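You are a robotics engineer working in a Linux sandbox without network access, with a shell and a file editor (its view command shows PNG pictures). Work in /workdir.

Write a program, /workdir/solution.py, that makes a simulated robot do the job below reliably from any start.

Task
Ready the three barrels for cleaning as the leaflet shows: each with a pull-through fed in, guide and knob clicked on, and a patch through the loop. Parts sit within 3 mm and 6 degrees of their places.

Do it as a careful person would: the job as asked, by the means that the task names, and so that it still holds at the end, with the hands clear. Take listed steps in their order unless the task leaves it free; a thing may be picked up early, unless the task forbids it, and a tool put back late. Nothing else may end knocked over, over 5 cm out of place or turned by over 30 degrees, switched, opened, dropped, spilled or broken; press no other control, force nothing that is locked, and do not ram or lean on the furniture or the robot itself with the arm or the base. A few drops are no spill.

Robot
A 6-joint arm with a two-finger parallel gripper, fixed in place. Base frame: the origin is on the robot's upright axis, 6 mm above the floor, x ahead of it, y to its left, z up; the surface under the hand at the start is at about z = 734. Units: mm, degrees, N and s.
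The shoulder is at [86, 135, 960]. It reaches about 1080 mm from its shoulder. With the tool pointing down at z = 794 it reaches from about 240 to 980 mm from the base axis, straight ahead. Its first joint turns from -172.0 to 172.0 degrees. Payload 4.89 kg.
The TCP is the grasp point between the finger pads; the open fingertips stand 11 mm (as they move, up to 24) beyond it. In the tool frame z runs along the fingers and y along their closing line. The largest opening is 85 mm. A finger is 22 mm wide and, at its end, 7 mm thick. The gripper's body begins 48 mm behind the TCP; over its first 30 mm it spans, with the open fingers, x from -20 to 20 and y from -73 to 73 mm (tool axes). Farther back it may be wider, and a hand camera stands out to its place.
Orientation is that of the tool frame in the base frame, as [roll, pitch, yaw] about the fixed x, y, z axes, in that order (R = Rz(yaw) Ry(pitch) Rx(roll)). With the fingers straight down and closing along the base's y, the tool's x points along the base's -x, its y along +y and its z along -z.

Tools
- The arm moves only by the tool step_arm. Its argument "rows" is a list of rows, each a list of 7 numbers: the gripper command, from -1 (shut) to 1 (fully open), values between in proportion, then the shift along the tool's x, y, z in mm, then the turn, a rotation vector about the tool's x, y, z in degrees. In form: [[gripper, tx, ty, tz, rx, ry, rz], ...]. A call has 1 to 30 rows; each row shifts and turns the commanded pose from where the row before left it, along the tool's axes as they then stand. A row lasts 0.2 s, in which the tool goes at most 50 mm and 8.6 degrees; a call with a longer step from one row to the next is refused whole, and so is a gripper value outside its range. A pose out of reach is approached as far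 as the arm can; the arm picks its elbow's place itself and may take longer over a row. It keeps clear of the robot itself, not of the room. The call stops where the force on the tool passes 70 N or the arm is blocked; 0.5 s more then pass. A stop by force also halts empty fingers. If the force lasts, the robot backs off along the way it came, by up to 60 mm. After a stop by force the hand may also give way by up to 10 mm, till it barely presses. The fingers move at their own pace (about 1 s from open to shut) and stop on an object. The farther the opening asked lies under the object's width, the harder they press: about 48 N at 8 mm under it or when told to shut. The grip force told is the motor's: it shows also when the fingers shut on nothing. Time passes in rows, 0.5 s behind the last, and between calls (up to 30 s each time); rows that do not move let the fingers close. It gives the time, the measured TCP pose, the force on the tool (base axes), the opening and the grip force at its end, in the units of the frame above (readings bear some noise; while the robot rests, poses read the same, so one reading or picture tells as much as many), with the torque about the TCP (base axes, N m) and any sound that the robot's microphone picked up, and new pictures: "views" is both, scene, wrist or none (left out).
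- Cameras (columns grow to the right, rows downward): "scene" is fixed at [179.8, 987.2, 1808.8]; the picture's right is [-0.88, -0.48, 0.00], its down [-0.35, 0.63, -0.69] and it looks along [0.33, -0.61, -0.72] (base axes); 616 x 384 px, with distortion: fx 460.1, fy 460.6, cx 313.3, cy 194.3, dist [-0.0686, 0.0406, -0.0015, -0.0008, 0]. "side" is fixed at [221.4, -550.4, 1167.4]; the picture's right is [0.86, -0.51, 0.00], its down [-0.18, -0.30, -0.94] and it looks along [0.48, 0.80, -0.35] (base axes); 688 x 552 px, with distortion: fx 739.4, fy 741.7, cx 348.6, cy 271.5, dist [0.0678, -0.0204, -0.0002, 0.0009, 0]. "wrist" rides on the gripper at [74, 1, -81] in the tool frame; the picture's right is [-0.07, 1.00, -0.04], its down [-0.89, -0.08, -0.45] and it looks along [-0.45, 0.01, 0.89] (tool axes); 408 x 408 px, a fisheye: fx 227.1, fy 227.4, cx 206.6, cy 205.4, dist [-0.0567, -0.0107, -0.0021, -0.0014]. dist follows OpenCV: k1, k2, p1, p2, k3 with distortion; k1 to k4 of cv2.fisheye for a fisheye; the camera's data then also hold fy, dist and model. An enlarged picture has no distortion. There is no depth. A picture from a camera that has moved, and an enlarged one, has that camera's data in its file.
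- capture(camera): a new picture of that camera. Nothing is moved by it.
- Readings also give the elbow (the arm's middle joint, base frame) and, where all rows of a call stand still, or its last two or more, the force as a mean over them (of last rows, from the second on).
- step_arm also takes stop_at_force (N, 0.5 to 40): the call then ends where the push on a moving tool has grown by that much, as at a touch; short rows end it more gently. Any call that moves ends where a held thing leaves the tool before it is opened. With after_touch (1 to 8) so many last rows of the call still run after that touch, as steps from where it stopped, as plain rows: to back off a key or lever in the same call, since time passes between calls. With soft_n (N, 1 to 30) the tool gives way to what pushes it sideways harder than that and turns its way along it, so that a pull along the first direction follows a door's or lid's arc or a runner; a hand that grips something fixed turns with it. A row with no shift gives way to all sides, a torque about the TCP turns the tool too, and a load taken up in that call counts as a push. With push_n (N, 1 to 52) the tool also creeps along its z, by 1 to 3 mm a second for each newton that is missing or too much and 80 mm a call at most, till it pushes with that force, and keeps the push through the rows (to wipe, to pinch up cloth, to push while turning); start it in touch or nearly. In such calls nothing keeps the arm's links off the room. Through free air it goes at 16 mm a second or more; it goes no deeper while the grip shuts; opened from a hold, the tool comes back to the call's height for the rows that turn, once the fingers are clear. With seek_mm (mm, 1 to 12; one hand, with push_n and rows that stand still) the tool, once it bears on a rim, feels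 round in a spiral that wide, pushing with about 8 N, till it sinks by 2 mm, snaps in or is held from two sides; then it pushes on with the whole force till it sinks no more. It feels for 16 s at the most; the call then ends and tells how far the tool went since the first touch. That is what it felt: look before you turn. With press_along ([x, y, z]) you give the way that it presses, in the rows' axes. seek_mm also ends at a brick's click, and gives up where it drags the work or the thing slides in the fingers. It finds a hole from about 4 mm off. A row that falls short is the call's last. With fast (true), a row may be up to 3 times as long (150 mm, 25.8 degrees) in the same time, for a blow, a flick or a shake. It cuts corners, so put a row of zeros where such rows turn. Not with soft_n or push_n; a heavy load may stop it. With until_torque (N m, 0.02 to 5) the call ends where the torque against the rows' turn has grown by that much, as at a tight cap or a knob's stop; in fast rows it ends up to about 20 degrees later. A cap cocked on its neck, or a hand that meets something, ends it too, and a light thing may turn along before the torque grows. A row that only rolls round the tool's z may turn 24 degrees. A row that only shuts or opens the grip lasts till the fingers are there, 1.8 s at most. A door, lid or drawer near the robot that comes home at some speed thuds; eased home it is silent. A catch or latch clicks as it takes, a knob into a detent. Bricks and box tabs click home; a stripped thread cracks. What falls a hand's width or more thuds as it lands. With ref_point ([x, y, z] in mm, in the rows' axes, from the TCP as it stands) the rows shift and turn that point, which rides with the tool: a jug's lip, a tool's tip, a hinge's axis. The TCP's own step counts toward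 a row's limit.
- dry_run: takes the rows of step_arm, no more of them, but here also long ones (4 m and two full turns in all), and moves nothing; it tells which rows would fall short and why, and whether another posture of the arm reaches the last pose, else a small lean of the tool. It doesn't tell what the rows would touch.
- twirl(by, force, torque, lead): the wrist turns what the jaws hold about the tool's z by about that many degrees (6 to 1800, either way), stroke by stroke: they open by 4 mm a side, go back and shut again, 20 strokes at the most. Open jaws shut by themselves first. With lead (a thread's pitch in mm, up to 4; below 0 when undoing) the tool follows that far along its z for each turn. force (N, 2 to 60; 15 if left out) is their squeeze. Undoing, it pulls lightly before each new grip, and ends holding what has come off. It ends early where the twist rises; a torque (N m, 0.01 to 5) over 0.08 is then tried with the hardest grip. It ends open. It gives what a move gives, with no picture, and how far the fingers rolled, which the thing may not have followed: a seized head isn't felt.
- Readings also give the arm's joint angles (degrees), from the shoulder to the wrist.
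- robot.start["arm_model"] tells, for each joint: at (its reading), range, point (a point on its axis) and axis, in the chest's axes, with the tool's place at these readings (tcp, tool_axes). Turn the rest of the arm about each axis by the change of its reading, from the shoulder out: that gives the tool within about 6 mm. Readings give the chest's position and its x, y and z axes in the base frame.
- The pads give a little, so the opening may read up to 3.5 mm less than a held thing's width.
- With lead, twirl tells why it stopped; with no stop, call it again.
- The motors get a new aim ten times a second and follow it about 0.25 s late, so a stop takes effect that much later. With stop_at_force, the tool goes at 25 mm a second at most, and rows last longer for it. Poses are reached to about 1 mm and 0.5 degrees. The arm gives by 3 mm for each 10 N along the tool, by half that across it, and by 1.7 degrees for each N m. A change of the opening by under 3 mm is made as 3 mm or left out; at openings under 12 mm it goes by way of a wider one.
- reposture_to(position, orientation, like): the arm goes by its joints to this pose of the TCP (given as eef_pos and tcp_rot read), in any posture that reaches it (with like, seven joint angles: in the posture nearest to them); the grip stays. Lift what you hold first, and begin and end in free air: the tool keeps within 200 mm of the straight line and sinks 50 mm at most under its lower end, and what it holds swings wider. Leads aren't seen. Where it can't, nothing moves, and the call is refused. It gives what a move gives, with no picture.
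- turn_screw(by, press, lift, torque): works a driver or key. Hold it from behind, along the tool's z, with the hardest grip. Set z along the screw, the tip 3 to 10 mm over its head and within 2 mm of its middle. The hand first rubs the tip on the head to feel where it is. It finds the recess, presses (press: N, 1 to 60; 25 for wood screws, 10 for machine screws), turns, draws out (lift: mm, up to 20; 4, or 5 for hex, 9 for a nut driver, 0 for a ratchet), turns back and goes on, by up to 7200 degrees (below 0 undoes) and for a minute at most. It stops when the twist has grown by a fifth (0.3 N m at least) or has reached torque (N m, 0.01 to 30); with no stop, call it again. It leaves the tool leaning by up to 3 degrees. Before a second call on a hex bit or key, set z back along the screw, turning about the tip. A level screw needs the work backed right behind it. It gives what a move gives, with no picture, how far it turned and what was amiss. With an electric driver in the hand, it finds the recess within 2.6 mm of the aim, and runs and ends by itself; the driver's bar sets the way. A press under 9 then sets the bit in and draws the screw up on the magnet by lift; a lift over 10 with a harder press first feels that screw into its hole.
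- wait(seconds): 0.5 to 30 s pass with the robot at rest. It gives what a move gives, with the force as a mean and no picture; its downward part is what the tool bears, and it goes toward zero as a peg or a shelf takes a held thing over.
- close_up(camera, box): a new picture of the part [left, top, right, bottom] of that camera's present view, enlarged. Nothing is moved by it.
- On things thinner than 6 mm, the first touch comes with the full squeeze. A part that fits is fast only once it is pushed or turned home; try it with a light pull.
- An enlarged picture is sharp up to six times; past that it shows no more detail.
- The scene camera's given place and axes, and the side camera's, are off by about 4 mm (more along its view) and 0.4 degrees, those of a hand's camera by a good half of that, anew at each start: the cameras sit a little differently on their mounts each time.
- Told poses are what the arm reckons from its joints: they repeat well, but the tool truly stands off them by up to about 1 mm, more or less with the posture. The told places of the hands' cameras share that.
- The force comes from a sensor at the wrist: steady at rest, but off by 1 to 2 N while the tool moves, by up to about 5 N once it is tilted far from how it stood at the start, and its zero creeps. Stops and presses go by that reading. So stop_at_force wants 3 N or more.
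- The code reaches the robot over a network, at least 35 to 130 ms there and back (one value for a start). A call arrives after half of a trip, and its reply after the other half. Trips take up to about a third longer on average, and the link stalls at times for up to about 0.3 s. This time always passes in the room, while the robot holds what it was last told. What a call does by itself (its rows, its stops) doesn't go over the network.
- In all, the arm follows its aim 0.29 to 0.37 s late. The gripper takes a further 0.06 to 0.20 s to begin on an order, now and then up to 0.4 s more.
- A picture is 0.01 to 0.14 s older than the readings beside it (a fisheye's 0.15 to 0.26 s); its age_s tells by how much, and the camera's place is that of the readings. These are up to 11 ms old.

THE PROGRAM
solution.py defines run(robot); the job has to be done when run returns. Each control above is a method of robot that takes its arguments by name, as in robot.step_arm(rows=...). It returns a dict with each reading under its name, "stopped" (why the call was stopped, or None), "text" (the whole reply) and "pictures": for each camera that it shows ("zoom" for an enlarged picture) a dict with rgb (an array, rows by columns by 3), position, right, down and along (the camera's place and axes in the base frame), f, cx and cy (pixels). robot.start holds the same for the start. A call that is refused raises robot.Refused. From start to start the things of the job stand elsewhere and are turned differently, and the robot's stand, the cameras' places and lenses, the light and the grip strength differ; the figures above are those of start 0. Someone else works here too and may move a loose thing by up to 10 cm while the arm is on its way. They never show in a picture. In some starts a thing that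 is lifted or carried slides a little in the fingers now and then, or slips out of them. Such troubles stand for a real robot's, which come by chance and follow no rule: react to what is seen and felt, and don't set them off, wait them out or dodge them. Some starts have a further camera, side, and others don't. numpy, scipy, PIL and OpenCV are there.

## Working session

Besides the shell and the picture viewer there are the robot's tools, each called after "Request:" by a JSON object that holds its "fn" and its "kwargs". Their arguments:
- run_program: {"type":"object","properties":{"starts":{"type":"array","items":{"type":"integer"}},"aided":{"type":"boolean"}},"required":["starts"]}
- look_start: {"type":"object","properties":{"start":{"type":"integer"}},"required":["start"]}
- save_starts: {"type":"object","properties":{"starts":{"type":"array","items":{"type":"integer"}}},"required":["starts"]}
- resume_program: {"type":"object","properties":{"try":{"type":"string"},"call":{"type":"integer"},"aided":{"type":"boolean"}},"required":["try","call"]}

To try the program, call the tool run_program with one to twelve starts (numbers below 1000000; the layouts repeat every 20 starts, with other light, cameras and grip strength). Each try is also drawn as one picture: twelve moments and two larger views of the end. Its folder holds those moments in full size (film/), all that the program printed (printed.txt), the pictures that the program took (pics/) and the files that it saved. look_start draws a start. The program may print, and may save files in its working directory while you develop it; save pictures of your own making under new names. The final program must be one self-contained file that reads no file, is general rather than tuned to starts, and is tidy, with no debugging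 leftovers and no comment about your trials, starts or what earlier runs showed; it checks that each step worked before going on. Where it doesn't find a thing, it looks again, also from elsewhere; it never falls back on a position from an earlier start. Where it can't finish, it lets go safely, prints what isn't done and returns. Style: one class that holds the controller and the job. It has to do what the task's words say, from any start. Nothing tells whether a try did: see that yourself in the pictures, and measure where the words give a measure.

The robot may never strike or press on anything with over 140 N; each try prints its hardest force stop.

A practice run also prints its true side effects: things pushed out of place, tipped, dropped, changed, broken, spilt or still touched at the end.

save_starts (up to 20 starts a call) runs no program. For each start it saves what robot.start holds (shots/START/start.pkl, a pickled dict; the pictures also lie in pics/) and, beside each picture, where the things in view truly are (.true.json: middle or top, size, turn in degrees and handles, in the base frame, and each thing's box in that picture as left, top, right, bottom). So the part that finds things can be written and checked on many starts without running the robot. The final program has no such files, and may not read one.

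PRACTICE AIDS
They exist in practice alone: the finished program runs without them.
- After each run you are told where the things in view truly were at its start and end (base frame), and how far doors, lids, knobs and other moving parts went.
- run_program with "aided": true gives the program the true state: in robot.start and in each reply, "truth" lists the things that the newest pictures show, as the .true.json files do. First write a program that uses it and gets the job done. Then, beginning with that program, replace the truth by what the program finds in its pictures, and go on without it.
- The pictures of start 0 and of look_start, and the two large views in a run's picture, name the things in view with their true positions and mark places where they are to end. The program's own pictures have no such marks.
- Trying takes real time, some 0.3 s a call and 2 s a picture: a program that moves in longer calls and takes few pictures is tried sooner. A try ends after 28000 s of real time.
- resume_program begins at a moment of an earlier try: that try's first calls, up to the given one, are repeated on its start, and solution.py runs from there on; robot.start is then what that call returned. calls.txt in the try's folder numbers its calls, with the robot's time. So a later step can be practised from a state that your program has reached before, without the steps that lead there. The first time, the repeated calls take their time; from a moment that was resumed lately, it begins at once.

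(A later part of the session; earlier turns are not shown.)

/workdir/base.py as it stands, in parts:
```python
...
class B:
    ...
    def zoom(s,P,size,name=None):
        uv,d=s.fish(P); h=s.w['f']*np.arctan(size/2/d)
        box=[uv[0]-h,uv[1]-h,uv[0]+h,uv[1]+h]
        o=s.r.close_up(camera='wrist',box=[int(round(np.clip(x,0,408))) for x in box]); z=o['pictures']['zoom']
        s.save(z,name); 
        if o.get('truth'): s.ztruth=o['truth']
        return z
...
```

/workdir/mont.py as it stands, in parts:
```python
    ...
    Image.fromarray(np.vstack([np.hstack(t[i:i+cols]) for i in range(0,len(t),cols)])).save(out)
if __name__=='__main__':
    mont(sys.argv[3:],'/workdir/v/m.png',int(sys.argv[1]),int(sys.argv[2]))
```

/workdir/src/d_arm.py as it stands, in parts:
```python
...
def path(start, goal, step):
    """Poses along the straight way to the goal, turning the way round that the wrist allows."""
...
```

```bash
cd /workdir && cat src/d_arm.py && sed -n 1,330p src/e_job.py
```

```text
# ---------------------------------------------------------------- the arm and its grasps

SHOULDER = np.array([60, 0, 960])
DOWN = np.diag([1.0, -1, -1])


def arm_state(tool):
    """How far the arm is stretched at that tool pose, and the angles of its first and last joint."""
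    wrist = tool[:3, 3] - 242 * tool[:3, 2] - SHOULDER
    swivel = heading_of(wrist) - np.degrees(np.arcsin(134 / max(norm(wrist[:2]), 134)))
    bend = unit(np.cross(heading(swivel + 90), tool[:3, 2]))
    forearm = wrist + 100 * bend
    roll = np.degrees(np.arctan2(np.cross(bend, tool[:3, 0]) @ tool[:3, 2], bend @ tool[:3, 0]))
    return Record(stretch=np.hypot(forearm @ heading(swivel), forearm[2]), swivel=swivel, roll=roll)


def reachable(tool):
    state = arm_state(tool)
    return 250 < state.stretch < 803 and abs(state.roll) < 167


def within_reach(tool, pivot):
    """The pose, leant towards the robot and twisted about the pivot as little as it takes to reach it."""
    across = unit(np.cross(pivot - SHOULDER, Z))
    for lean in range(0, 50, 3):
        for twist in (0, 16, -16):
            candidate = swung(swung(tool, Z * twist, pivot), across * lean, pivot)
            if reachable(candidate):
                return candidate
    raise Mishap('a place is out of reach')


def workable(tool):
    """Whether the arm reaches the pose, and can come and go there."""
    return all(reachable(shifted(tool, by)) for by in (0 * Z, 70 * Z, 20 * tool[:3, 0], -20 * tool[:3, 0]))


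def about_axis(axis, tool):
    """A tool pose given in the frame axis, rolled about that frame's x as little as it takes to reach it."""
    for degrees in sorted(range(-44, 45, 4), key=abs):
        if workable(rolled(axis, degrees) @ tool):
            return rolled(axis, degrees) @ tool
    raise Mishap('a place on the stand is out of reach')


def lean_and_yaw(tool):
    lean = unit(np.cross(tool[:3, 2], Z)) * angle(-Z, tool[:3, 2])
    return lean, heading_of(turn(-lean) @ tool[:3, 0])


def path(start, goal, step):
    """Poses along the straight way to the goal, turning the way round that the wrist allows."""
    (lean, yaw), (end_lean, end_yaw) = lean_and_yaw(start), lean_and_yaw(goal)
    before, after = arm_state(start), arm_state(goal)
    by_joints = after.swivel - after.roll - before.swivel + before.roll
    sweep = by_joints + (end_yaw - yaw - by_joints + 180) % 360 - 180
    way = goal[:3, 3] - start[:3, 3]
    count = int(max(norm(way) / step, (abs(sweep) + norm(end_lean - lean)) / 8)) + 1
    return [pose(start[:3, 3] + t * way, turn(lean + t * (end_lean - lean)) @ turn(Z * (yaw + t * sweep)) @ DOWN)
            for t in np.arange(1, count + 1) / count]


def rolled(frame, degrees):
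    return frame @ pose(axes=turn(X * degrees))


def roll_of(frame):
    return np.degrees(np.arctan2(frame[2, 1], frame[2, 2]))


def tilt_of(tools):
    return np.degrees(np.arccos(np.clip(-tools[..., 2, 2], -1, 1)))


def points_of(part):
    return apply(frame_of(part), part.shape.edges[:, :3])


def centred(in_hand, grip):
    """A part's pose in the tool's frame once the pads have closed on the point grip of its axis."""
    axis, point = in_hand[:3, 0], apply(in_hand, X * grip)
    return shifted(swung(in_hand, np.degrees(np.cross(axis, unit(axis * (1, 0, 1)))), point), -Y * point[1])


ROLLS = np.array([rolled(np.eye(4), degrees) for degrees in range(0, 360, 4)])
PITCHES = (0, 10, -10, 20, -20, 35, -35, 45, -45, 55, -55, 80, -80, 90, -90)


# ---------------------------------------------------------------- the job

BORE = pose((0, 0, 44.7), turn(Y * -0.5))
# For each part, in the leaflet's order: where along its axis and from which sides it may be gripped, how far the
# fingertips go past that point, its width there, the opening that holds it, its place in its lane, and the likely
# errors (shift, swing) of a rough pose from the search, for a part as it is laid out and for one that has been upset.
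PARTS = {
    'barrel': Record(
        grips=(25, 0, -25, -42), sides=(0,), depth=6, width=14, squeeze=0, place=BORE @ pose((-17.1, 0, 0)),
        doubt=((5, 1.5, 2), (1.5, 0.5, 1.5)), upset=((6, 5, 4), (12, 2, 3))),
    'guide': Record(
        grips=(1,), sides=(0, 180), depth=4.8, width=22.5, squeeze=0, place=BORE @ pose((86.3, 0, 0)),
        doubt=(2.5, (0, 1, 8)), upset=(4, (0, 12, 15))),
    'pull-through': Record(
        grips=(-35, -12, 12), sides=(180,), depth=6, width=3, squeeze=0, place=BORE @ pose((-9.5, 0, -1)),
        doubt=((5, 1, 1.5), (20, 0.2, 0.6)), upset=((8, 3, 4), (25, 1.5, 1))),
    'knob': Record(
        grips=(0,), sides=(0,), depth=4.8, width=22.5, squeeze=0, place=BORE @ pose((-150, 0, -1)),
        doubt=(2.5, (0, 1, 8)), upset=(4, (0, 12, 15))),
    'patch': Record(
        grips=(17,), sides=(0, 180), depth=6, width=9, squeeze=5.5, place=pose((CUP_X, 0, 45.3), UPRIGHT),
        doubt=(3, (0, 2, 2)), upset=(4, (0, 12, 12))),
}
ROUGH_TABLE, RACK_TOP = 734, 9
MOST_TRIES = 14
WORK_LOW, WORK_HIGH = (400, -360), (1060, 830)
SURE_MATCH, GOOD_MATCH, FAIR_MATCH = 0.68, 0.52, 0.42
NUDGES = 0.9 * np.array([(0, 0), (0, 1), (0, -1), (1, 0), (-1, 0), (0, 2), (0, -2)])
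ROD, ROD_OPENING = 'pull-through', 15
FINGER_ROOM = 8.6
WEAVE = ((-11, 0.2, -1.4), (-3, 0.2, 1.7), (3, -0.4, -0.6))
# How a barrel can rest aslant in the mouth of a pocket: its roll, and the offset and height of its axis there.
CRADLES = ((45, 6.9, 46.5), (60, 6.7, 45.4), (90, 4, 46.3), (120, 4, 50))


class Mishap(Exception):
    """A step went wrong; a new attempt may mend it."""


def holds_of(part, anyhow):
    """The ways to hold a part, but for the roll about its axis.

    To be moved anyhow, it may be held gently anywhere along its length, and a short one also askew or by its ends.
    """
    spec, half = PARTS[part.kind], -part.shape.low[0] - 1
    grips, sides = ((0, *np.linspace(-half, half, 10) * 0.93), (0, 180)) if anyhow else (spec.grips, spec.sides)
    width, length = spec.width * part.scale, 2 * half * part.scale
    for grip, side, pitch in product(grips, sides, PITCHES):
        yield Record(at=pose(X * grip * part.scale, turn(Y * pitch) @ turn(Z * side) @ DOWN), skew=0,
                     width=width, squeeze=max(spec.squeeze, anyhow * (width - 4)), depth=spec.depth,
                     cost=min(abs(grip - grips[0]) / 2, 20 + abs(grip) / 20))
    for aside, side, pitch in product((0, 8, -8), range(0, 360, 30), (0, 12, -12) if anyhow and half < 30 else ()):
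        straight, skew = np.abs(heading(side)[:2])
        if side % 180:
            yield Record(at=pose(axes=turn(Y * pitch) @ turn(Z * side) @ DOWN) @ pose(X * aside), skew=skew,
                         width=skew * length + straight * width, squeeze=(width if side % 90 else length) - 4,
                         depth=spec.depth - 4 * skew ** 6, cost=abs(aside) / 2 + 30 * straight ** 0.3)


class Job:
    def __init__(self, robot):
        self.robot = robot
        self.read(robot.start)
        self.opening = 85
        self.lens = robot.start['pictures']['wrist']
        self.mount = inv(self.tool) @ camera_of(self.lens)
        self.stand = None
        self.white = np.zeros(3)
        self.survey_shifts = cycle((0, 0, -60, 30))
        self.first_views = None
        self.false_sightings = []
        self.loose = []
        self.placed = {}
        self.done = set()
        self.laid_out = []
        self.held = None
        self.step = None
        self.tries = Counter()
        self.clicked = set()
        self.shaken = False

    # ------------------------------------------------------------ what is known

    @property
    def scale(self):
        return self.stand.scale

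    @property
    def table(self):
        return self.stand.pose[2, 3] if self.stand else ROUGH_TABLE

    @property
    def snapped(self):
        return self.step in self.clicked

    def on_stand(self, *point):
        return apply(frame_of(self.stand), point)

    def over_stand(self, points, margin):
        return clearance([self.stand], points * (1, 1, 0) + Z * (self.table + 1)).min() < margin

    def lanes(self):
        """The lanes in the order of work: the farthest first, so that the hand need not reach over finished ones."""
        return sorted(LANES, key=lambda lane: -norm(self.on_stand(0, lane, 0) - SHOULDER))

    def carried(self, tool):
        return changed(self.held, pose=tool @ self.held.in_hand)

    def parts(self):
        return self.loose + list(self.placed.values())

    def things(self):
        return ([self.stand] if self.stand else []) + self.parts()

    def nominal(self, kind, lane):
        place = PARTS[kind].place
        return self.stand.pose @ pose((place[:3, 3] + Y * lane) * self.scale, place[:3, :3])

    def goal(self, kind, lane):
        """A part's place. What lines up with a bore follows the barrel, which has some play in the stand."""
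        if kind in ('barrel', 'patch'):
            return self.nominal(kind, lane)
        return self.placed['barrel', lane].pose @ inv(self.nominal('barrel', lane)) @ self.nominal(kind, lane)

    def bore(self, lane, x):
        """The frame on the axis of a lane's barrel, at the stand's x."""
        return self.placed['barrel', lane].pose @ pose(X * (x - PARTS['barrel'].place[0, 3]) * self.scale)

    def error_of(self, kind, lane):
        """A placed part's pose in the frame of its goal."""
        return inv(self.goal(kind, lane)) @ self.placed[kind, lane].pose

    # ------------------------------------------------------------ moving

    def read(self, reply):
        self.tool = pose(reply['eef_pos'], Rotation.from_euler('xyz', reply['tcp_rot'], degrees=True).as_matrix())
        self.width = reply['grip_width']
        self.gripping = self.width > 1.2 and reply['grip_force'] > 1
        self.force = np.array(reply.get('mean force', reply['force']))

    def move(self, *goals, step=40, rest=0, touch=None):
        """Through the goals, from the measured pose. Tells whether a touch of that many newtons ended it early."""
        poses = [self.tool]
        for goal in goals:
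            poses += path(poses[-1], goal, step)
        poses += poses[-1:] * rest
        steps = [inv(before) @ after for before, after in zip(poses, poses[1:])]
        rows = np.array([[self.opening / 42.5 - 1, *by[:3, 3], *turn_vector(by[:3, :3])] for by in steps]).tolist()
        for first in range(0, len(rows), 30):
            reply = self.robot.step_arm(rows=rows[first:first + 30], **({'stop_at_force': touch} if touch else {}))
            self.read(reply)
            if any(sound in reply['text'] for sound in ('snap', 'click')):
                self.clicked.add(self.step)
            if reply['stopped']:
                if touch and 'force' in reply['stopped']:
                    return True
                raise Mishap(reply['stopped'])
        return False

    def settle(self, goal):
        """To the goal, making up for what the joints' friction leaves undone."""
        for _ in range(3):
            self.move(goal, step=15, rest=1)
            if norm(self.tool[:3, 3] - goal[:3, 3]) < 0.5:
                break

    def set_fingers(self, opening):
        self.opening = opening
        self.move(rest=3)

    def press(self, force, limit):
        """Creep along the fingers, no farther than the limit, till they bear with that force. Tells whether they do."""
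        self.move(rest=3)
        start, free = self.tool, self.force
        for _ in range(20):
            missing = force - (free - self.force) @ start[:3, 2]
            if missing < 0.6 or (inv(start) @ self.tool)[2, 3] > limit:
                break
            self.move(self.tool @ pose(Z * np.clip(0.4 * missing, 0.6, 1)), rest=3)
        return missing < 0.6

    def lifted(self, tool):
        """The pose, raised so far that the hand and what it holds pass over everything."""
        moving = [hand(tool, self.opening)] + ([self.carried(tool)] if self.held else [])
        lowest = min(points_of(part)[:, 2].min() for part in moving)
        highest = max([points_of(other)[:, 2].max() for other in self.things()] + [self.table + 65])
        return shifted(tool, Z * max(highest + 14 - lowest, 0))

    def travel(self, goal, opening=None):
        """Up, across, and to the goal or to the lowest safe place over it."""
        up = self.lifted(self.tool)
        if up[2, 3] > self.tool[2, 3] + 3:
            self.move(up, step=25)
        if opening is not None:
            self.opening = opening
        self.move(self.lifted(goal), rest=2 if self.held or abs(self.width - self.opening) < 3 else 5)

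    def descend(self, tool, spare=0):
        """Bring the open fingers to a pose along their own line, or till they touch with that much to spare."""
        free = self.force
        if not self.move(tool @ pose(-Z * 40), tool, step=8, touch=8):
            self.settle(tool @ pose(-Z * 1.5 * ((free - self.force) @ tool[:3, 2] > 4)))
        elif (inv(self.tool) @ tool)[2, 3] < spare:
            self.move(self.tool @ pose(-Z * 2))
        else:
            self.move(tool @ pose(-Z * 45), step=15)
            raise Mishap('the fingers met something on their way')

    # ------------------------------------------------------------ seeing

    def look(self, points, margin):
        """An enlarged picture of the points and about that many millimetres around them."""
        lens, local = self.lens, apply(inv(self.tool @ self.mount), np.reshape(points, (-1, 3)))
        off_axis = np.arccos(unit(local)[:, 2:])
        radius = lens['f'] * off_axis * np.polyval([*lens['dist'][::-1], 1], off_axis ** 2)
        pixels = (lens['cx'], lens['cy']) + radius * unit(local[:, :2])
        half = np.ptp(pixels, axis=0).max() / 2 + lens['f'] * np.arctan(margin / norm(local, axis=1).mean())
        half, middle = int(np.clip(half, 30, 125)), (pixels.min(0) + pixels.max(0)) / 2
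        column, row = np.clip(middle, half, np.array(lens['rgb'].shape[1::-1]) - half).astype(int).tolist()
        reply = self.robot.close_up(camera='wrist', box=[column - half, row - half, column + half, row + half])
        blockers = [hand(self.tool, self.width), *self.things()] + ([self.carried(self.tool)] if self.held else [])
        return view_of(reply['pictures']['zoom'], self.tool @ self.mount, blockers)

    def look_along(self, part):
        """Enlarged pictures of those stretches of a part that are before the camera."""
        low, high = part.shape.low[0], part.shape.high[0]
        count = int((high - low) / 110) + 1
        centres = apply(frame_of(part), np.outer(low + (np.arange(count) + 0.5) * (high - low) / count, X))
        return [self.look(centre, (high - low) / count / 2 + 15) for centre in centres
                if angle(apply(inv(self.tool @ self.mount), centre), Z) < 44]

    def face(self, point, azimuth, tilt, distance):
        """Bring the camera to look at a point from that side, tilted so far from overhead."""
        axes = turn(Z * azimuth) @ DOWN
        eye = point + distance * turn(Z * azimuth) @ turn(Y * tilt) @ Z
        self.travel(within_reach(pose(eye - axes @ self.mount[:3, 3], axes), point), None if self.held else 85)

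    def overview(self, x, y):
        point = np.array([x, y, self.table])
        self.face(point, 180, 11, 420)
        return self.look(point, 190)

    def survey(self):
        """Pictures of the whole work area, each time from other places."""
        shift = next(self.survey_shifts)
        across = np.arange(-170, 650, 195) + shift
        return [self.overview(x, y) for x, row in ((620 + shift, across), (840 + shift, across[::-1])) for y in row]

    def find_stand(self):
        for _ in range(3):
            views = self.survey()
            for rough in search('stand', views, self.white, WORK_LOW, WORK_HIGH, self.table, 1, 3):
                rough.pose = shifted(rough.pose, -Z * PLATE_TOP)
                stand = best_fit([changed(way, scale=scale) for way in either_way(rough) for scale in (0.93, 1.03)],
                                 showing(views, rough), 6, (0, 0, 3), 0.04)
                if stand.match > GOOD_MATCH:
                    self.stand = stand
                    return views
        raise Mishap('the stand is not to be seen')

    def calibrate(self):
        """Measure how the camera sits on the hand, the stand's place and scale, and the colour of the light."""
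        views, yaw = [], heading_of(self.stand.pose[:3, 0])
        inward = yaw + 90 * np.sign((SHOULDER - self.stand.pose[:3, 3]) @ self.stand.pose[:3, 1])
        for x, azimuth in ((95, yaw), (-20, inward), (95, yaw + 180)):
            self.face(self.on_stand(x, 0, 25), azimuth, 20, 210)
            views.append(self.look(self.on_stand(x, 0, 25), 85))

        def stand_at(by):
            return changed(self.stand, pose=self.stand.pose @ pose(by[:3], turn(Z * by[3])), scale=self.scale + by[4])

        def mount_at(by):
            return pose(self.mount[:3, 3] + (by[5], by[6], 0), self.mount[:3, :3] @ turn(by[7:10]))

        by, match = fit(lambda by: [(stand_at(by), view)
                                    for view in wobbled(views, by[10:], inv(self.mount) @ mount_at(by))],
                        [3, 3, 4, 0.7, 0.012, 3, 3, 0.3, 0.3, 0.3, *[0.04] * 6])
        self.stand, self.mount = stand_at(by), mount_at(by)
        self.set_fingers(30)
        view = changed(self.look(apply(self.tool, (11, 0, 6)), 33), blockers=[])
        marks = best_fit([pads(self.tool @ pose(Z * z), self.width) for z in range(-8, 9, 2)], [view], (0.2, 0.3, 2), 0)
        if min(match, marks.match) < SURE_MATCH:
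            raise Mishap('the camera could not be calibrated')
        depth = (inv(self.tool) @ marks.pose)[2, 3]
        self.mount, self.stand.pose = shifted(self.mount, -Z * depth), shifted(self.stand.pose, Z * depth)
        view = self.look(self.on_stand(POCKET_X, 0, 36), 75)
        rims = [self.on_stand(POCKET_X + x, lane + y, 36)
                for lane, x, y in product(LANES, range(-18, 19, 3), (-13, 13))]
        grey = np.median(sample(view.tone, project(view, [rims]))[0], axis=0)
        self.white = grey - grey.mean()

    def accounted_for(self, rough):
        """Whether the lines of sight to a rough pose meet a known part, or what stands on the stand's plate."""
        heights = np.arange(0, 80, 2)
        lines = axis_of(rough)[1:4, None] + np.outer(self.table + heights - rough.pose[2, 3], rough.sight)
        parts = [part for part in self.parts() if (part.kind, rough.kind) != (ROD, 'barrel')]
        gaps = np.minimum(clearance(parts, lines).min(1), clearance([self.stand], lines[:, heights > 17]).min(1))
        return np.median(gaps) < 3

    def recognise(self, guess, views, shift, upset=True):
        """The part as the views show it: about as the guess has it, or else upset in any way that it may lie."""
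        spec = PARTS[guess.kind]
        part = best_whole_fit(either_way(guess), views, shift, spec.doubt[1])
        if upset and part.match < SURE_MATCH:
            core = cropped(guess, norm(guess.shape.edges[:, 1:3], axis=1) < spec.width / 2 + 1)
            fallen = changed(best_whole_fit(postures(core, self.table), views, *spec.upset), shape=guess.shape)
            swing = np.multiply(spec.upset[1], (1, 0.4, 0.4))
            for _ in range(2):
                fallen = best_whole_fit(lookalikes(fallen), views, (4, 1.5, 1.5), swing)
            if fallen.match > part.match + 0.06:
                return fallen
        return part

    def sightings(self, kind, views):
        """Rough poses of what has the colour of that kind, and of what has turned up since the first survey."""
        def not_new(rough):
            return self.accounted_for(rough) or clearance(self.laid_out, rough.pose[None, :3, 3])[0] < 3

        scene = kind, views, self.white, WORK_LOW, WORK_HIGH, self.table, self.scale
        new = search(*scene, 6, not_new, self.first_views) if self.first_views else []
        return search(*scene, 10, self.accounted_for) + new

    def take_stock(self, kinds, views, rank=0):
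        """Add the parts of these kinds which the views show best to the loose ones, till three of each are known."""
        def wanted():
            return sum(other.kind == kind for other in self.things()) < len(LANES)

        def seen_twice(part):
```

```bash
cd /workdir && sed -n 330,641p src/e_job.py
```

```text
        def seen_twice(part):
            return len(showing(views, part)) > 1

        def merit(part):
            misses = sum(norm(part.pose[:2, 3] - spot[:2]) < part.shape.high[0] for spot in self.false_sightings)
            return part.match * part.score ** 0.3 * 0.8 ** misses * (1.15 if seen_twice(part) else 1)

        for (upset, least), kind in product(((False, SURE_MATCH - 0.04), (True, GOOD_MATCH)), kinds):
            if wanted() and (upset or not self.first_views):
                parts = [self.recognise(rough, showing(views, rough), PARTS[kind].doubt[0], upset)
                         for rough in self.sightings(kind, views)]
                for part in sorted(parts, key=merit, reverse=True):
                    if wanted() and part.match > least and not self.known_already(part):
                        likely = seen_twice(part) and part.match > SURE_MATCH
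                        sure = likely and part.match > SURE_MATCH + 0.05 and not self.first_views
                        self.loose.append(changed(part, sure=sure, rank=rank if likely else 1))

    def known_already(self, part):
        """Whether a part would lie where something else is."""
        middle = part.pose[None, :3, 3]
        gap = min(clearance(self.parts(), middle)[0], clearance([self.stand], middle + 3 * Z)[0])
        return gap < PARTS[part.kind].width / 4

    def inspect(self, part, least=GOOD_MATCH, afar=False):
        """The part as measured from two sides, or None if it is not there. A doubtful sight gets a second round."""
        for aside in (0, 25):
            middle, views = part.pose[:3, 3], []
            if afar or part.kind in ('barrel', 'patch'):
                tilt, azimuths = 26, heading_of(SHOULDER - middle) + np.array([-50, 50])
            elif part.kind == ROD:
                tilt, azimuths = 22, heading_of(part.pose[:3, 0]) + np.array([-90, 90])
            else:
                tilt, azimuths = 34, heading_of(part.pose[:3, 0]) + np.array([0, 180])
            for azimuth in sorted(azimuths + aside, key=lambda azimuth: angle(heading(azimuth), self.tool[:3, 0])):
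                self.face(middle, azimuth, tilt, 440 if afar else 230)
                views += self.look_along(part)
            seen = self.recognise(part, views, 2.5)
            if seen.match > SURE_MATCH or seen.match < 0.35:
                break
            part = seen if seen.match > GOOD_MATCH else part
        return changed(seen, views=views, sure=True) if seen.match > least else None

    def find(self, kind):
        """A loose part of that kind, freshly measured. What is not where it was is looked for all over.

        A doubtful sighting may be a mere picture on something tall, so it is first checked from afar.
        """
        self.false_sightings = []
        for _ in range(4):
            known = [part for part in self.loose if part.kind == kind]
            if known:
                expected = min(known, key=lambda part: (part.rank, norm(part.pose[:3, 3] - SHOULDER)))
                self.loose = [part for part in self.loose if part is not expected]
                least = GOOD_MATCH if kind == 'patch' else SURE_MATCH - 0.05
                part = expected if expected.sure else self.inspect(expected, least - 0.03, afar=True)
                part = part and self.inspect(part, least)
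                if part and not self.known_already(part):
                    return part
                self.false_sightings.append(expected.pose[:3, 3])
            self.take_stock([kind], self.survey(), -1)
        self.tries[self.step] += 4
        raise Mishap(f'no {kind} is to be seen')

    def move_stand(self, stand):
        for part in self.placed.values():
            part.pose = stand.pose @ inv(self.stand.pose) @ part.pose
        self.stand = stand

    def follow_stand(self, lane, x):
        """Measure the stand and a lane's barrel anew from where the hand is. Tells whether the stand was there."""
        view = self.look(self.on_stand(x, lane / 2, 30), 70)
        guesses = [changed(self.stand, pose=self.stand.pose @ pose(X * drag)) for drag in (0, -8, 8)]
        stand = best_fit(guesses, [view], (2, 1.5, 0), (0, 0, 0.4))
        if stand.match < FAIR_MATCH:
            return False
        self.move_stand(stand)
        if ('barrel', lane) in self.placed:
            barrel = changed(self.placed['barrel', lane], pose=self.goal('barrel', lane))
            barrel = fitted(barrel, [view], (0.4, 0.4, 0), (0, 0, 0.15), wobble=0)
            if barrel.match > GOOD_MATCH:
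                self.placed['barrel', lane] = barrel
        return True

    def find_stand_again(self):
        middle = self.stand.pose[:2, 3]
        views = [self.overview(*self.on_stand(x, 0, 0)[:2]) for x in (-130, 130)]
        guesses = [self.stand]
        for rough in search('stand', views, self.white, middle - 330, middle + 330, self.table, self.scale, 3):
            guesses += [changed(self.stand, pose=shifted(way.pose, -Z * PLATE_TOP)) for way in either_way(rough)
                        if way.pose[:3, 0] @ self.stand.pose[:3, 0] > 0]
        views = [changed(view, blockers=view.blockers[:1]) for view in views]
        self.move_stand(best_fit(guesses, views, (7, 7, 0), (0, 0, 3)))

    def check_lane(self, lane, x, axes, opening=None):
        """Look at a lane from just over its point x, with the tool's axes as they will stand there."""
        for _ in range(3):
            point = self.on_stand(x, lane, 35)
            self.travel(within_reach(pose(point - axes @ (45, 0, 95), axes), point), opening)
            if self.follow_stand(lane, x):
                return
            self.find_stand_again()
        raise Mishap('the stand is not to be seen')

    def see_rod(self, lane, low, high, offsets, rolls=(0,)):
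        """Measure a lane's pull-through by its stretch from low to high. Tells whether that was to be seen."""
        rod, along = self.placed[ROD, lane], self.error_of(ROD, lane)[0, 3]
        piece = cropped(rod, (rod.shape.edges[:, 0] > low) & (rod.shape.edges[:, 0] < high))
        guesses = [changed(piece, pose=rolled(self.goal(ROD, lane) @ pose(X * (along + offset)), roll))
                   for offset in offsets for roll in rolls]
        view = self.look(np.vstack([points_of(guess) for guess in guesses]), 8)
        seen = best_fit(guesses, [view], (1.5, 0.7, 0.2), (12 * (len(rolls) > 1), 0, 0), 0, 0.02)
        if seen.match > 0.45:
            rod.pose = seen.pose
        return seen.match > 0.45

    def see_tip(self, lane):
        return self.see_rod(lane, TIP_X - 1, NECK_X + 20, np.arange(-3, 13, 3))

    def see_neck(self, lane):
        """How much of the dark rod shows between the muzzle and its brass tip."""
        rod, muzzle = self.placed[ROD, lane], self.bore(lane, MUZZLE_X)
        lengths = np.arange(-2, 30, 0.1)
        line = apply(muzzle, np.outer(-lengths, X) - Z)
        view = self.look(line, 8)
        across = unit(np.cross(muzzle[:3, 0], view.camera[:3, 3] - line[0]))
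        tone = sample(view.tone, project(view, [line + by * across for by in (-1, -0.5, 0, 0.5, 1)])) - self.white
        brass = np.median(tone[..., 0] - tone[..., 2], axis=0)
        neck = lengths[np.cumsum(np.clip(brass - 0.42, -0.2, 0.2)).argmin()]
        rod.pose = muzzle @ pose((-neck - NECK_X * self.scale, 0, -1.2))
        return neck

    def see_loop(self, lane, offsets):
        return self.see_rod(lane, CRIMP_X - 1, END_X + 1, offsets, range(-75, 90, 30))

    def see_held(self, in_hand, shift, swing):
        """Where and how well the held part is seen in the tool's frame, and whether it has moved from the given pose.

        Only its side towards the camera shows. The pads leave it free in their own plane only, and flatten a patch.
        """
        part, spec = changed(self.held, pose=self.tool @ in_hand), PARTS[self.held.kind]
        part = cropped(part, apply(inv(self.tool), points_of(part))[:, 0] > -18)
        view = self.look(points_of(part), 14)
        grip = apply(in_hand, X * part.grip)
        soft = spec.squeeze > 0
        girth = min((self.width - 0.5) / spec.width / self.scale, 1) if soft else 1

        def slid(by):
            return rolled(shifted(swung(in_hand, by[3:6], grip), by[:3]), by[6])

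        def shown(by):
            return changed(part, pose=self.tool @ np.diag([1, girth + by[7], 1, 1]) @ slid(by))

        by, match = fit(lambda by: [(shown(by), view)],
                        [shift[0], 0.4, shift[1], 0.7, swing, 0.7, 4 * (part.kind == 'barrel'), 0.07 * soft])
        moved = match > 0 and outline_shift(shown(by * (np.arange(8) == 7)), shown(by), view) > 3.5
        return Record(in_hand=slid(by), match=match, moved=moved)

    def follow_held(self, seen):
        if seen.match < FAIR_MATCH:
            raise Mishap(f'the {self.held.kind} is not in the fingers as it should be')
        self.held.in_hand = seen.in_hand

    def check_held(self, swing=4):
        """Follow any slide of the held part since it was last seen."""
        seen = self.see_held(self.held.in_hand, (0.5, 2.5), swing)
        if seen.moved or seen.match < FAIR_MATCH:
            self.follow_held(seen)
            self.held.slid = True

    # ------------------------------------------------------------ handling

    def room(self, tool, opening):
        """How much room the hand has at that pose; below zero if it can't get there and away."""
        return clearance(self.things(), points_of(hand(tool, opening)), 10).min() if workable(tool) else -1

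    def tool_for(self, goal, in_hand, width, may_roll, room=0):
        """The most upright tool pose that brings a part of that width, held so, to its goal; None if there is none."""
        tools = goal @ (ROLLS if may_roll else ROLLS[:1]) @ inv(in_hand)
        cost = tilt_of(tools) - tools[:, :3, 0] @ self.tool[:3, 0]
        for tool in tools[np.argsort(cost)]:
            if tilt_of(tool) < 60 and self.room(tool, width + 10) >= room:
                return tool
        return None

    def plan_grasp(self, part, goal, anyhow=False):
        """The grasp, as upright as reach and neighbours allow, that takes the part to its goal, or None."""
        floor = min(self.table + RACK_TOP + 2, points_of(part)[:, 2].min() + 0.5)
        if self.over_stand(part.pose[None, :3, 3], 0):
            floor = self.on_stand(0, 0, PLATE_TOP)[2] + 0.7
        options = []
        for hold in holds_of(part, anyhow):
            tools, placing = part.pose @ ROLLS @ hold.at, tilt_of(goal @ ROLLS @ hold.at)
            placing = placing if part.kind == 'barrel' else placing.min()
            costs = hold.cost + tilt_of(tools) + placing - tools[:, :3, 0] @ self.tool[:3, 0]
            usable = np.maximum(tilt_of(tools), placing) < 60
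            options += [(cost, hold, tool) for cost, tool in zip(costs[usable], tools[usable])]
        best = None
        for (cost, hold, tool), gap in product(sorted(options, key=lambda option: option[0]), (12, 7)):
            if best and cost > best.cost:
                break
            tool, opening = tool @ pose(Z * (hold.depth - fingertip(hold.width))), hold.width + gap
            depth = min(points_of(hand(tool, width))[:, 2].min() for width in (hold.width, opening))
            back = max(floor - depth, 0) / -tool[2, 2]
            tool = tool @ pose(-Z * back)
            along = abs(tool[:3, 2] @ part.pose[:3, 0])
            bite = (hold.depth - back) * np.sqrt(max(1 - along ** 2, 0)) + 11 * along + 4 * hold.skew ** 6
            if bite < 0.5 or (tool @ self.mount)[2, 3] < floor + 55:
                continue
            room = self.room(tool, opening)
            cost += 4 * back + 4 * max(6 - room, 0) + 3 * (12 - gap)
            tips = fingertips(tool, opening)
            cost += sum(2 * max(20 - norm(tips - spot, axis=1).min(), 0) for spot in part.bad_spots)
            if room > 0.5 and not (best and cost > best.cost):
                if self.tool_for(goal, inv(tool) @ part.pose, hold.width, part.kind != 'barrel', 1) is not None:
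                    best = changed(hold, cost=cost, on_part=inv(part.pose) @ tool,
                                   opening=opening, back=back, bite=bite)
        return best

    def pick(self, part, grasp):
        """Take the part, with a last look from just over it, and lift it. Near the ground the fingers feel for that."""
        part.bad_spots += tuple(fingertips(part.pose @ grasp.on_part, grasp.opening))
        self.travel(part.pose @ grasp.on_part @ pose(-Z * 65), grasp.opening)
        views = self.look_along(part)
        if views and fitted(part, views, 1, (2, 0.5, 0.5)).match < FAIR_MATCH:
            raise Mishap(f'the {part.kind} has moved')
        part = fitted(part, views + part.views, 0.7, (part.kind == 'barrel', 0.3, 0.5))
        tool = part.pose @ grasp.on_part
        if grasp.back > 3:
            self.descend(tool @ pose(-Z * 2.5))
            if self.press(3, grasp.back):
                self.move(self.tool @ pose(Z * (fingertip(grasp.opening) - fingertip(grasp.width) - 1.3)))
        else:
            self.descend(tool, 3.5 - grasp.back)
        self.set_fingers(grasp.squeeze)
        if self.width > grasp.width + 1:
            self.set_fingers(grasp.opening)
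            self.move(self.tool @ pose(-Z * 2), rest=2)
            self.set_fingers(grasp.squeeze)
        if not (self.gripping and PARTS[part.kind].width * self.scale - 4 < self.width < grasp.width + 2):
            raise Mishap(f'the fingers missed the {part.kind}')
        self.held = changed(part, in_hand=inv(self.tool) @ part.pose, grip=grasp.at[0, 3], slid=False, bad_spots=())
        if not grasp.skew:
            in_hand = centred(self.held.in_hand, self.held.grip)
            still, pushed = (self.see_held(in_hand, *doubt) for doubt in (((0.5, 0.4), 0.25), ((4, 0.8), 4)))
            self.follow_held(pushed if pushed.match > still.match + 0.15 else still)
        way_out = self.way_out()
        self.move(*(shifted(self.tool, way_out + Z * rise) for rise in (2, 25)[not way_out.any():]), step=8)

    def way_out(self):
        """The least shift along the ground from where the hand and its part rise without lifting another part."""
        def room(shift):
            others = self.things() if shift.any() else self.parts()
            way = (shift + np.outer(range(6, 36, 4), Z))[:, None]
            return min([clearance(others, points_of(part) + way, 1).min() for part in moving] +
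                       [clearance(moving, points_of(other) - way, 3).min() - 2 for other in others])

        moving = self.carried(self.tool), hand(self.tool, self.width)
        shifts = [heading(degrees) * length for length in (3, 6, 10, 15) for degrees in range(0, 360, 45)]
        return 0 * X if room(0 * X) > 0 else max([0 * X] + shifts, key=room)

    def release(self):
        """Open the fingers a little, and draw them off the part."""
        part, self.held = self.carried(self.tool), None
        self.set_fingers(self.width + 12)
        self.move(self.tool @ pose(-Z * 30), step=15)
        return part

    def aim(self, goal):
        """The tool pose that brings the held part to the goal."""
        tool = self.tool_for(goal, self.held.in_hand, self.width, self.held.kind != 'barrel')
        if tool is None:
            raise Mishap(f'the {self.held.kind} cannot be put in place as it is held')
        return tool

    def lower(self, goal, over, nudges=NUDGES):
        """Lower the held part to its goal, feeling about where it lands too high. Tells whether it got there."""
        self.travel(self.aim(goal))
        self.check_held()
        self.move(shifted(self.aim(goal), Z * (over + 4)), step=8, rest=2, touch=6)
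        for nudge in nudges:
            self.check_held()
            tool = shifted(self.aim(goal), axes_along(np.cross(self.tool[:3, 1], Z))[:, :2] @ nudge)
            self.settle(shifted(tool, Z * over))
            if not self.move(shifted(tool, Z * 2), step=3, touch=6):
                self.move(shifted(self.tool, Z * (tool[2, 3] - self.tool[2, 3])), step=1, rest=2, touch=6)
            self.check_held(swing=0)
            if self.carried(self.tool).pose[2, 3] < goal[2, 3] + 3:
                return True
            self.move(shifted(self.tool, Z * (tool[2, 3] + over - self.tool[2, 3])), step=8)
        return False

    def set_down(self, place):
        """Leave the held part at a place off the stand, or else where it came from, lowering it till it bears."""
        tool = self.tool_for(place, self.held.in_hand, self.width, self.held.kind != 'barrel')
        if tool is None:
            tool = self.held.pose @ inv(self.held.in_hand)
        self.travel(tool)
        if not self.move(shifted(tool, Z * 8), step=8, touch=6):
            self.move(shifted(tool, -Z * 8), step=2, touch=5)
        self.loose.append(self.release())

    def astray(self, part):
        """Whether a part lies, or lay when it was taken, elsewhere than any was laid out."""
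        return all(norm((part.pose - other.pose)[:3, 3]) > 5 for other in self.laid_out)

    def vacant(self, kind, *offsets):
        """The nearest free pose of those so far along their axes from where parts of a kind were laid out."""
        spots = [part.pose @ pose(X * offset) for part in self.laid_out if part.kind == kind for offset in offsets]
        if not spots:
            raise Mishap('no free place is known')
        spots.sort(key=lambda spot: norm(spot[:3, 3] - SHOULDER))
        return max(spots, key=lambda spot: clearance(self.things(), spot[None, :3, 3], 18 if kind == ROD else 32)[0])
```

```bash
cd /workdir && ls runs/063_start170/pics | head -8; ls runs/063_start170/film; cat > idx.py <<'E'
"""python idx.py RUN t0 t1 -> zoom pictures in that time span: prints 'pic call time'"""
import sys,glob,os
def index(run):
    calls=[l.split() for l in open(f'runs/{run}/calls.txt')]
    cu=[(int(c[0]),float(c[1])) for c in calls if c[3]=='close_up']
    pics=sorted(glob.glob(f'runs/{run}/pics/*zoom.png'),key=lambda f:int(os.path.basename(f).split('_')[0]))
    assert len(cu)==len(pics),(len(cu),len(pics))
    return [(f,c,t) for f,(c,t) in zip(pics,cu)]
if __name__=='__main__':
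    import numpy as np,cv2
    run,t0,t1,every,cols,size=sys.argv[1],*map(float,sys.argv[2:4]),*map(int,sys.argv[4:7])
    T=[]
    for f,c,t in [r for r in index(run) if t0<=r[2]<=t1][::every]:
        im=cv2.resize(cv2.imread(f),(size,size),interpolation=cv2.INTER_AREA)
        for col,th in (((0,0,0),3),((0,255,255),1)): cv2.putText(im,'p%s c%d %.0fs'%(os.path.basename(f).split('_')[0],c,t),(3,13),0,0.42,col,th)
        T.append(im)
    print(len(T))
    while len(T)%cols: T.append(0*T[0])
    cv2.imwrite(sys.argv[7] if len(sys.argv)>7 else 'v/m.png',np.vstack([np.hstack(T[i:i+cols]) for i in range(0,len(T),cols)]))
E
python idx.py 063_start170 540 1150 3 8 200 v/m.png; python idx.py 063_start158 900 1500 3 8 200 v/m2.png
```

```text
000_scene.json
000_scene.png
000_side.json
000_side.png
000_wrist.json
000_wrist.png
002_zoom.json
002_zoom.png
00_0s.png
01_68s.png
02_147s.png
03_229s.png
04_360s.png
05_552s.png
06_862s.png
07_1068s.png
08_1326s.png
09_1640s.png
10_2271s.png
11_2519s.png
46
44
```

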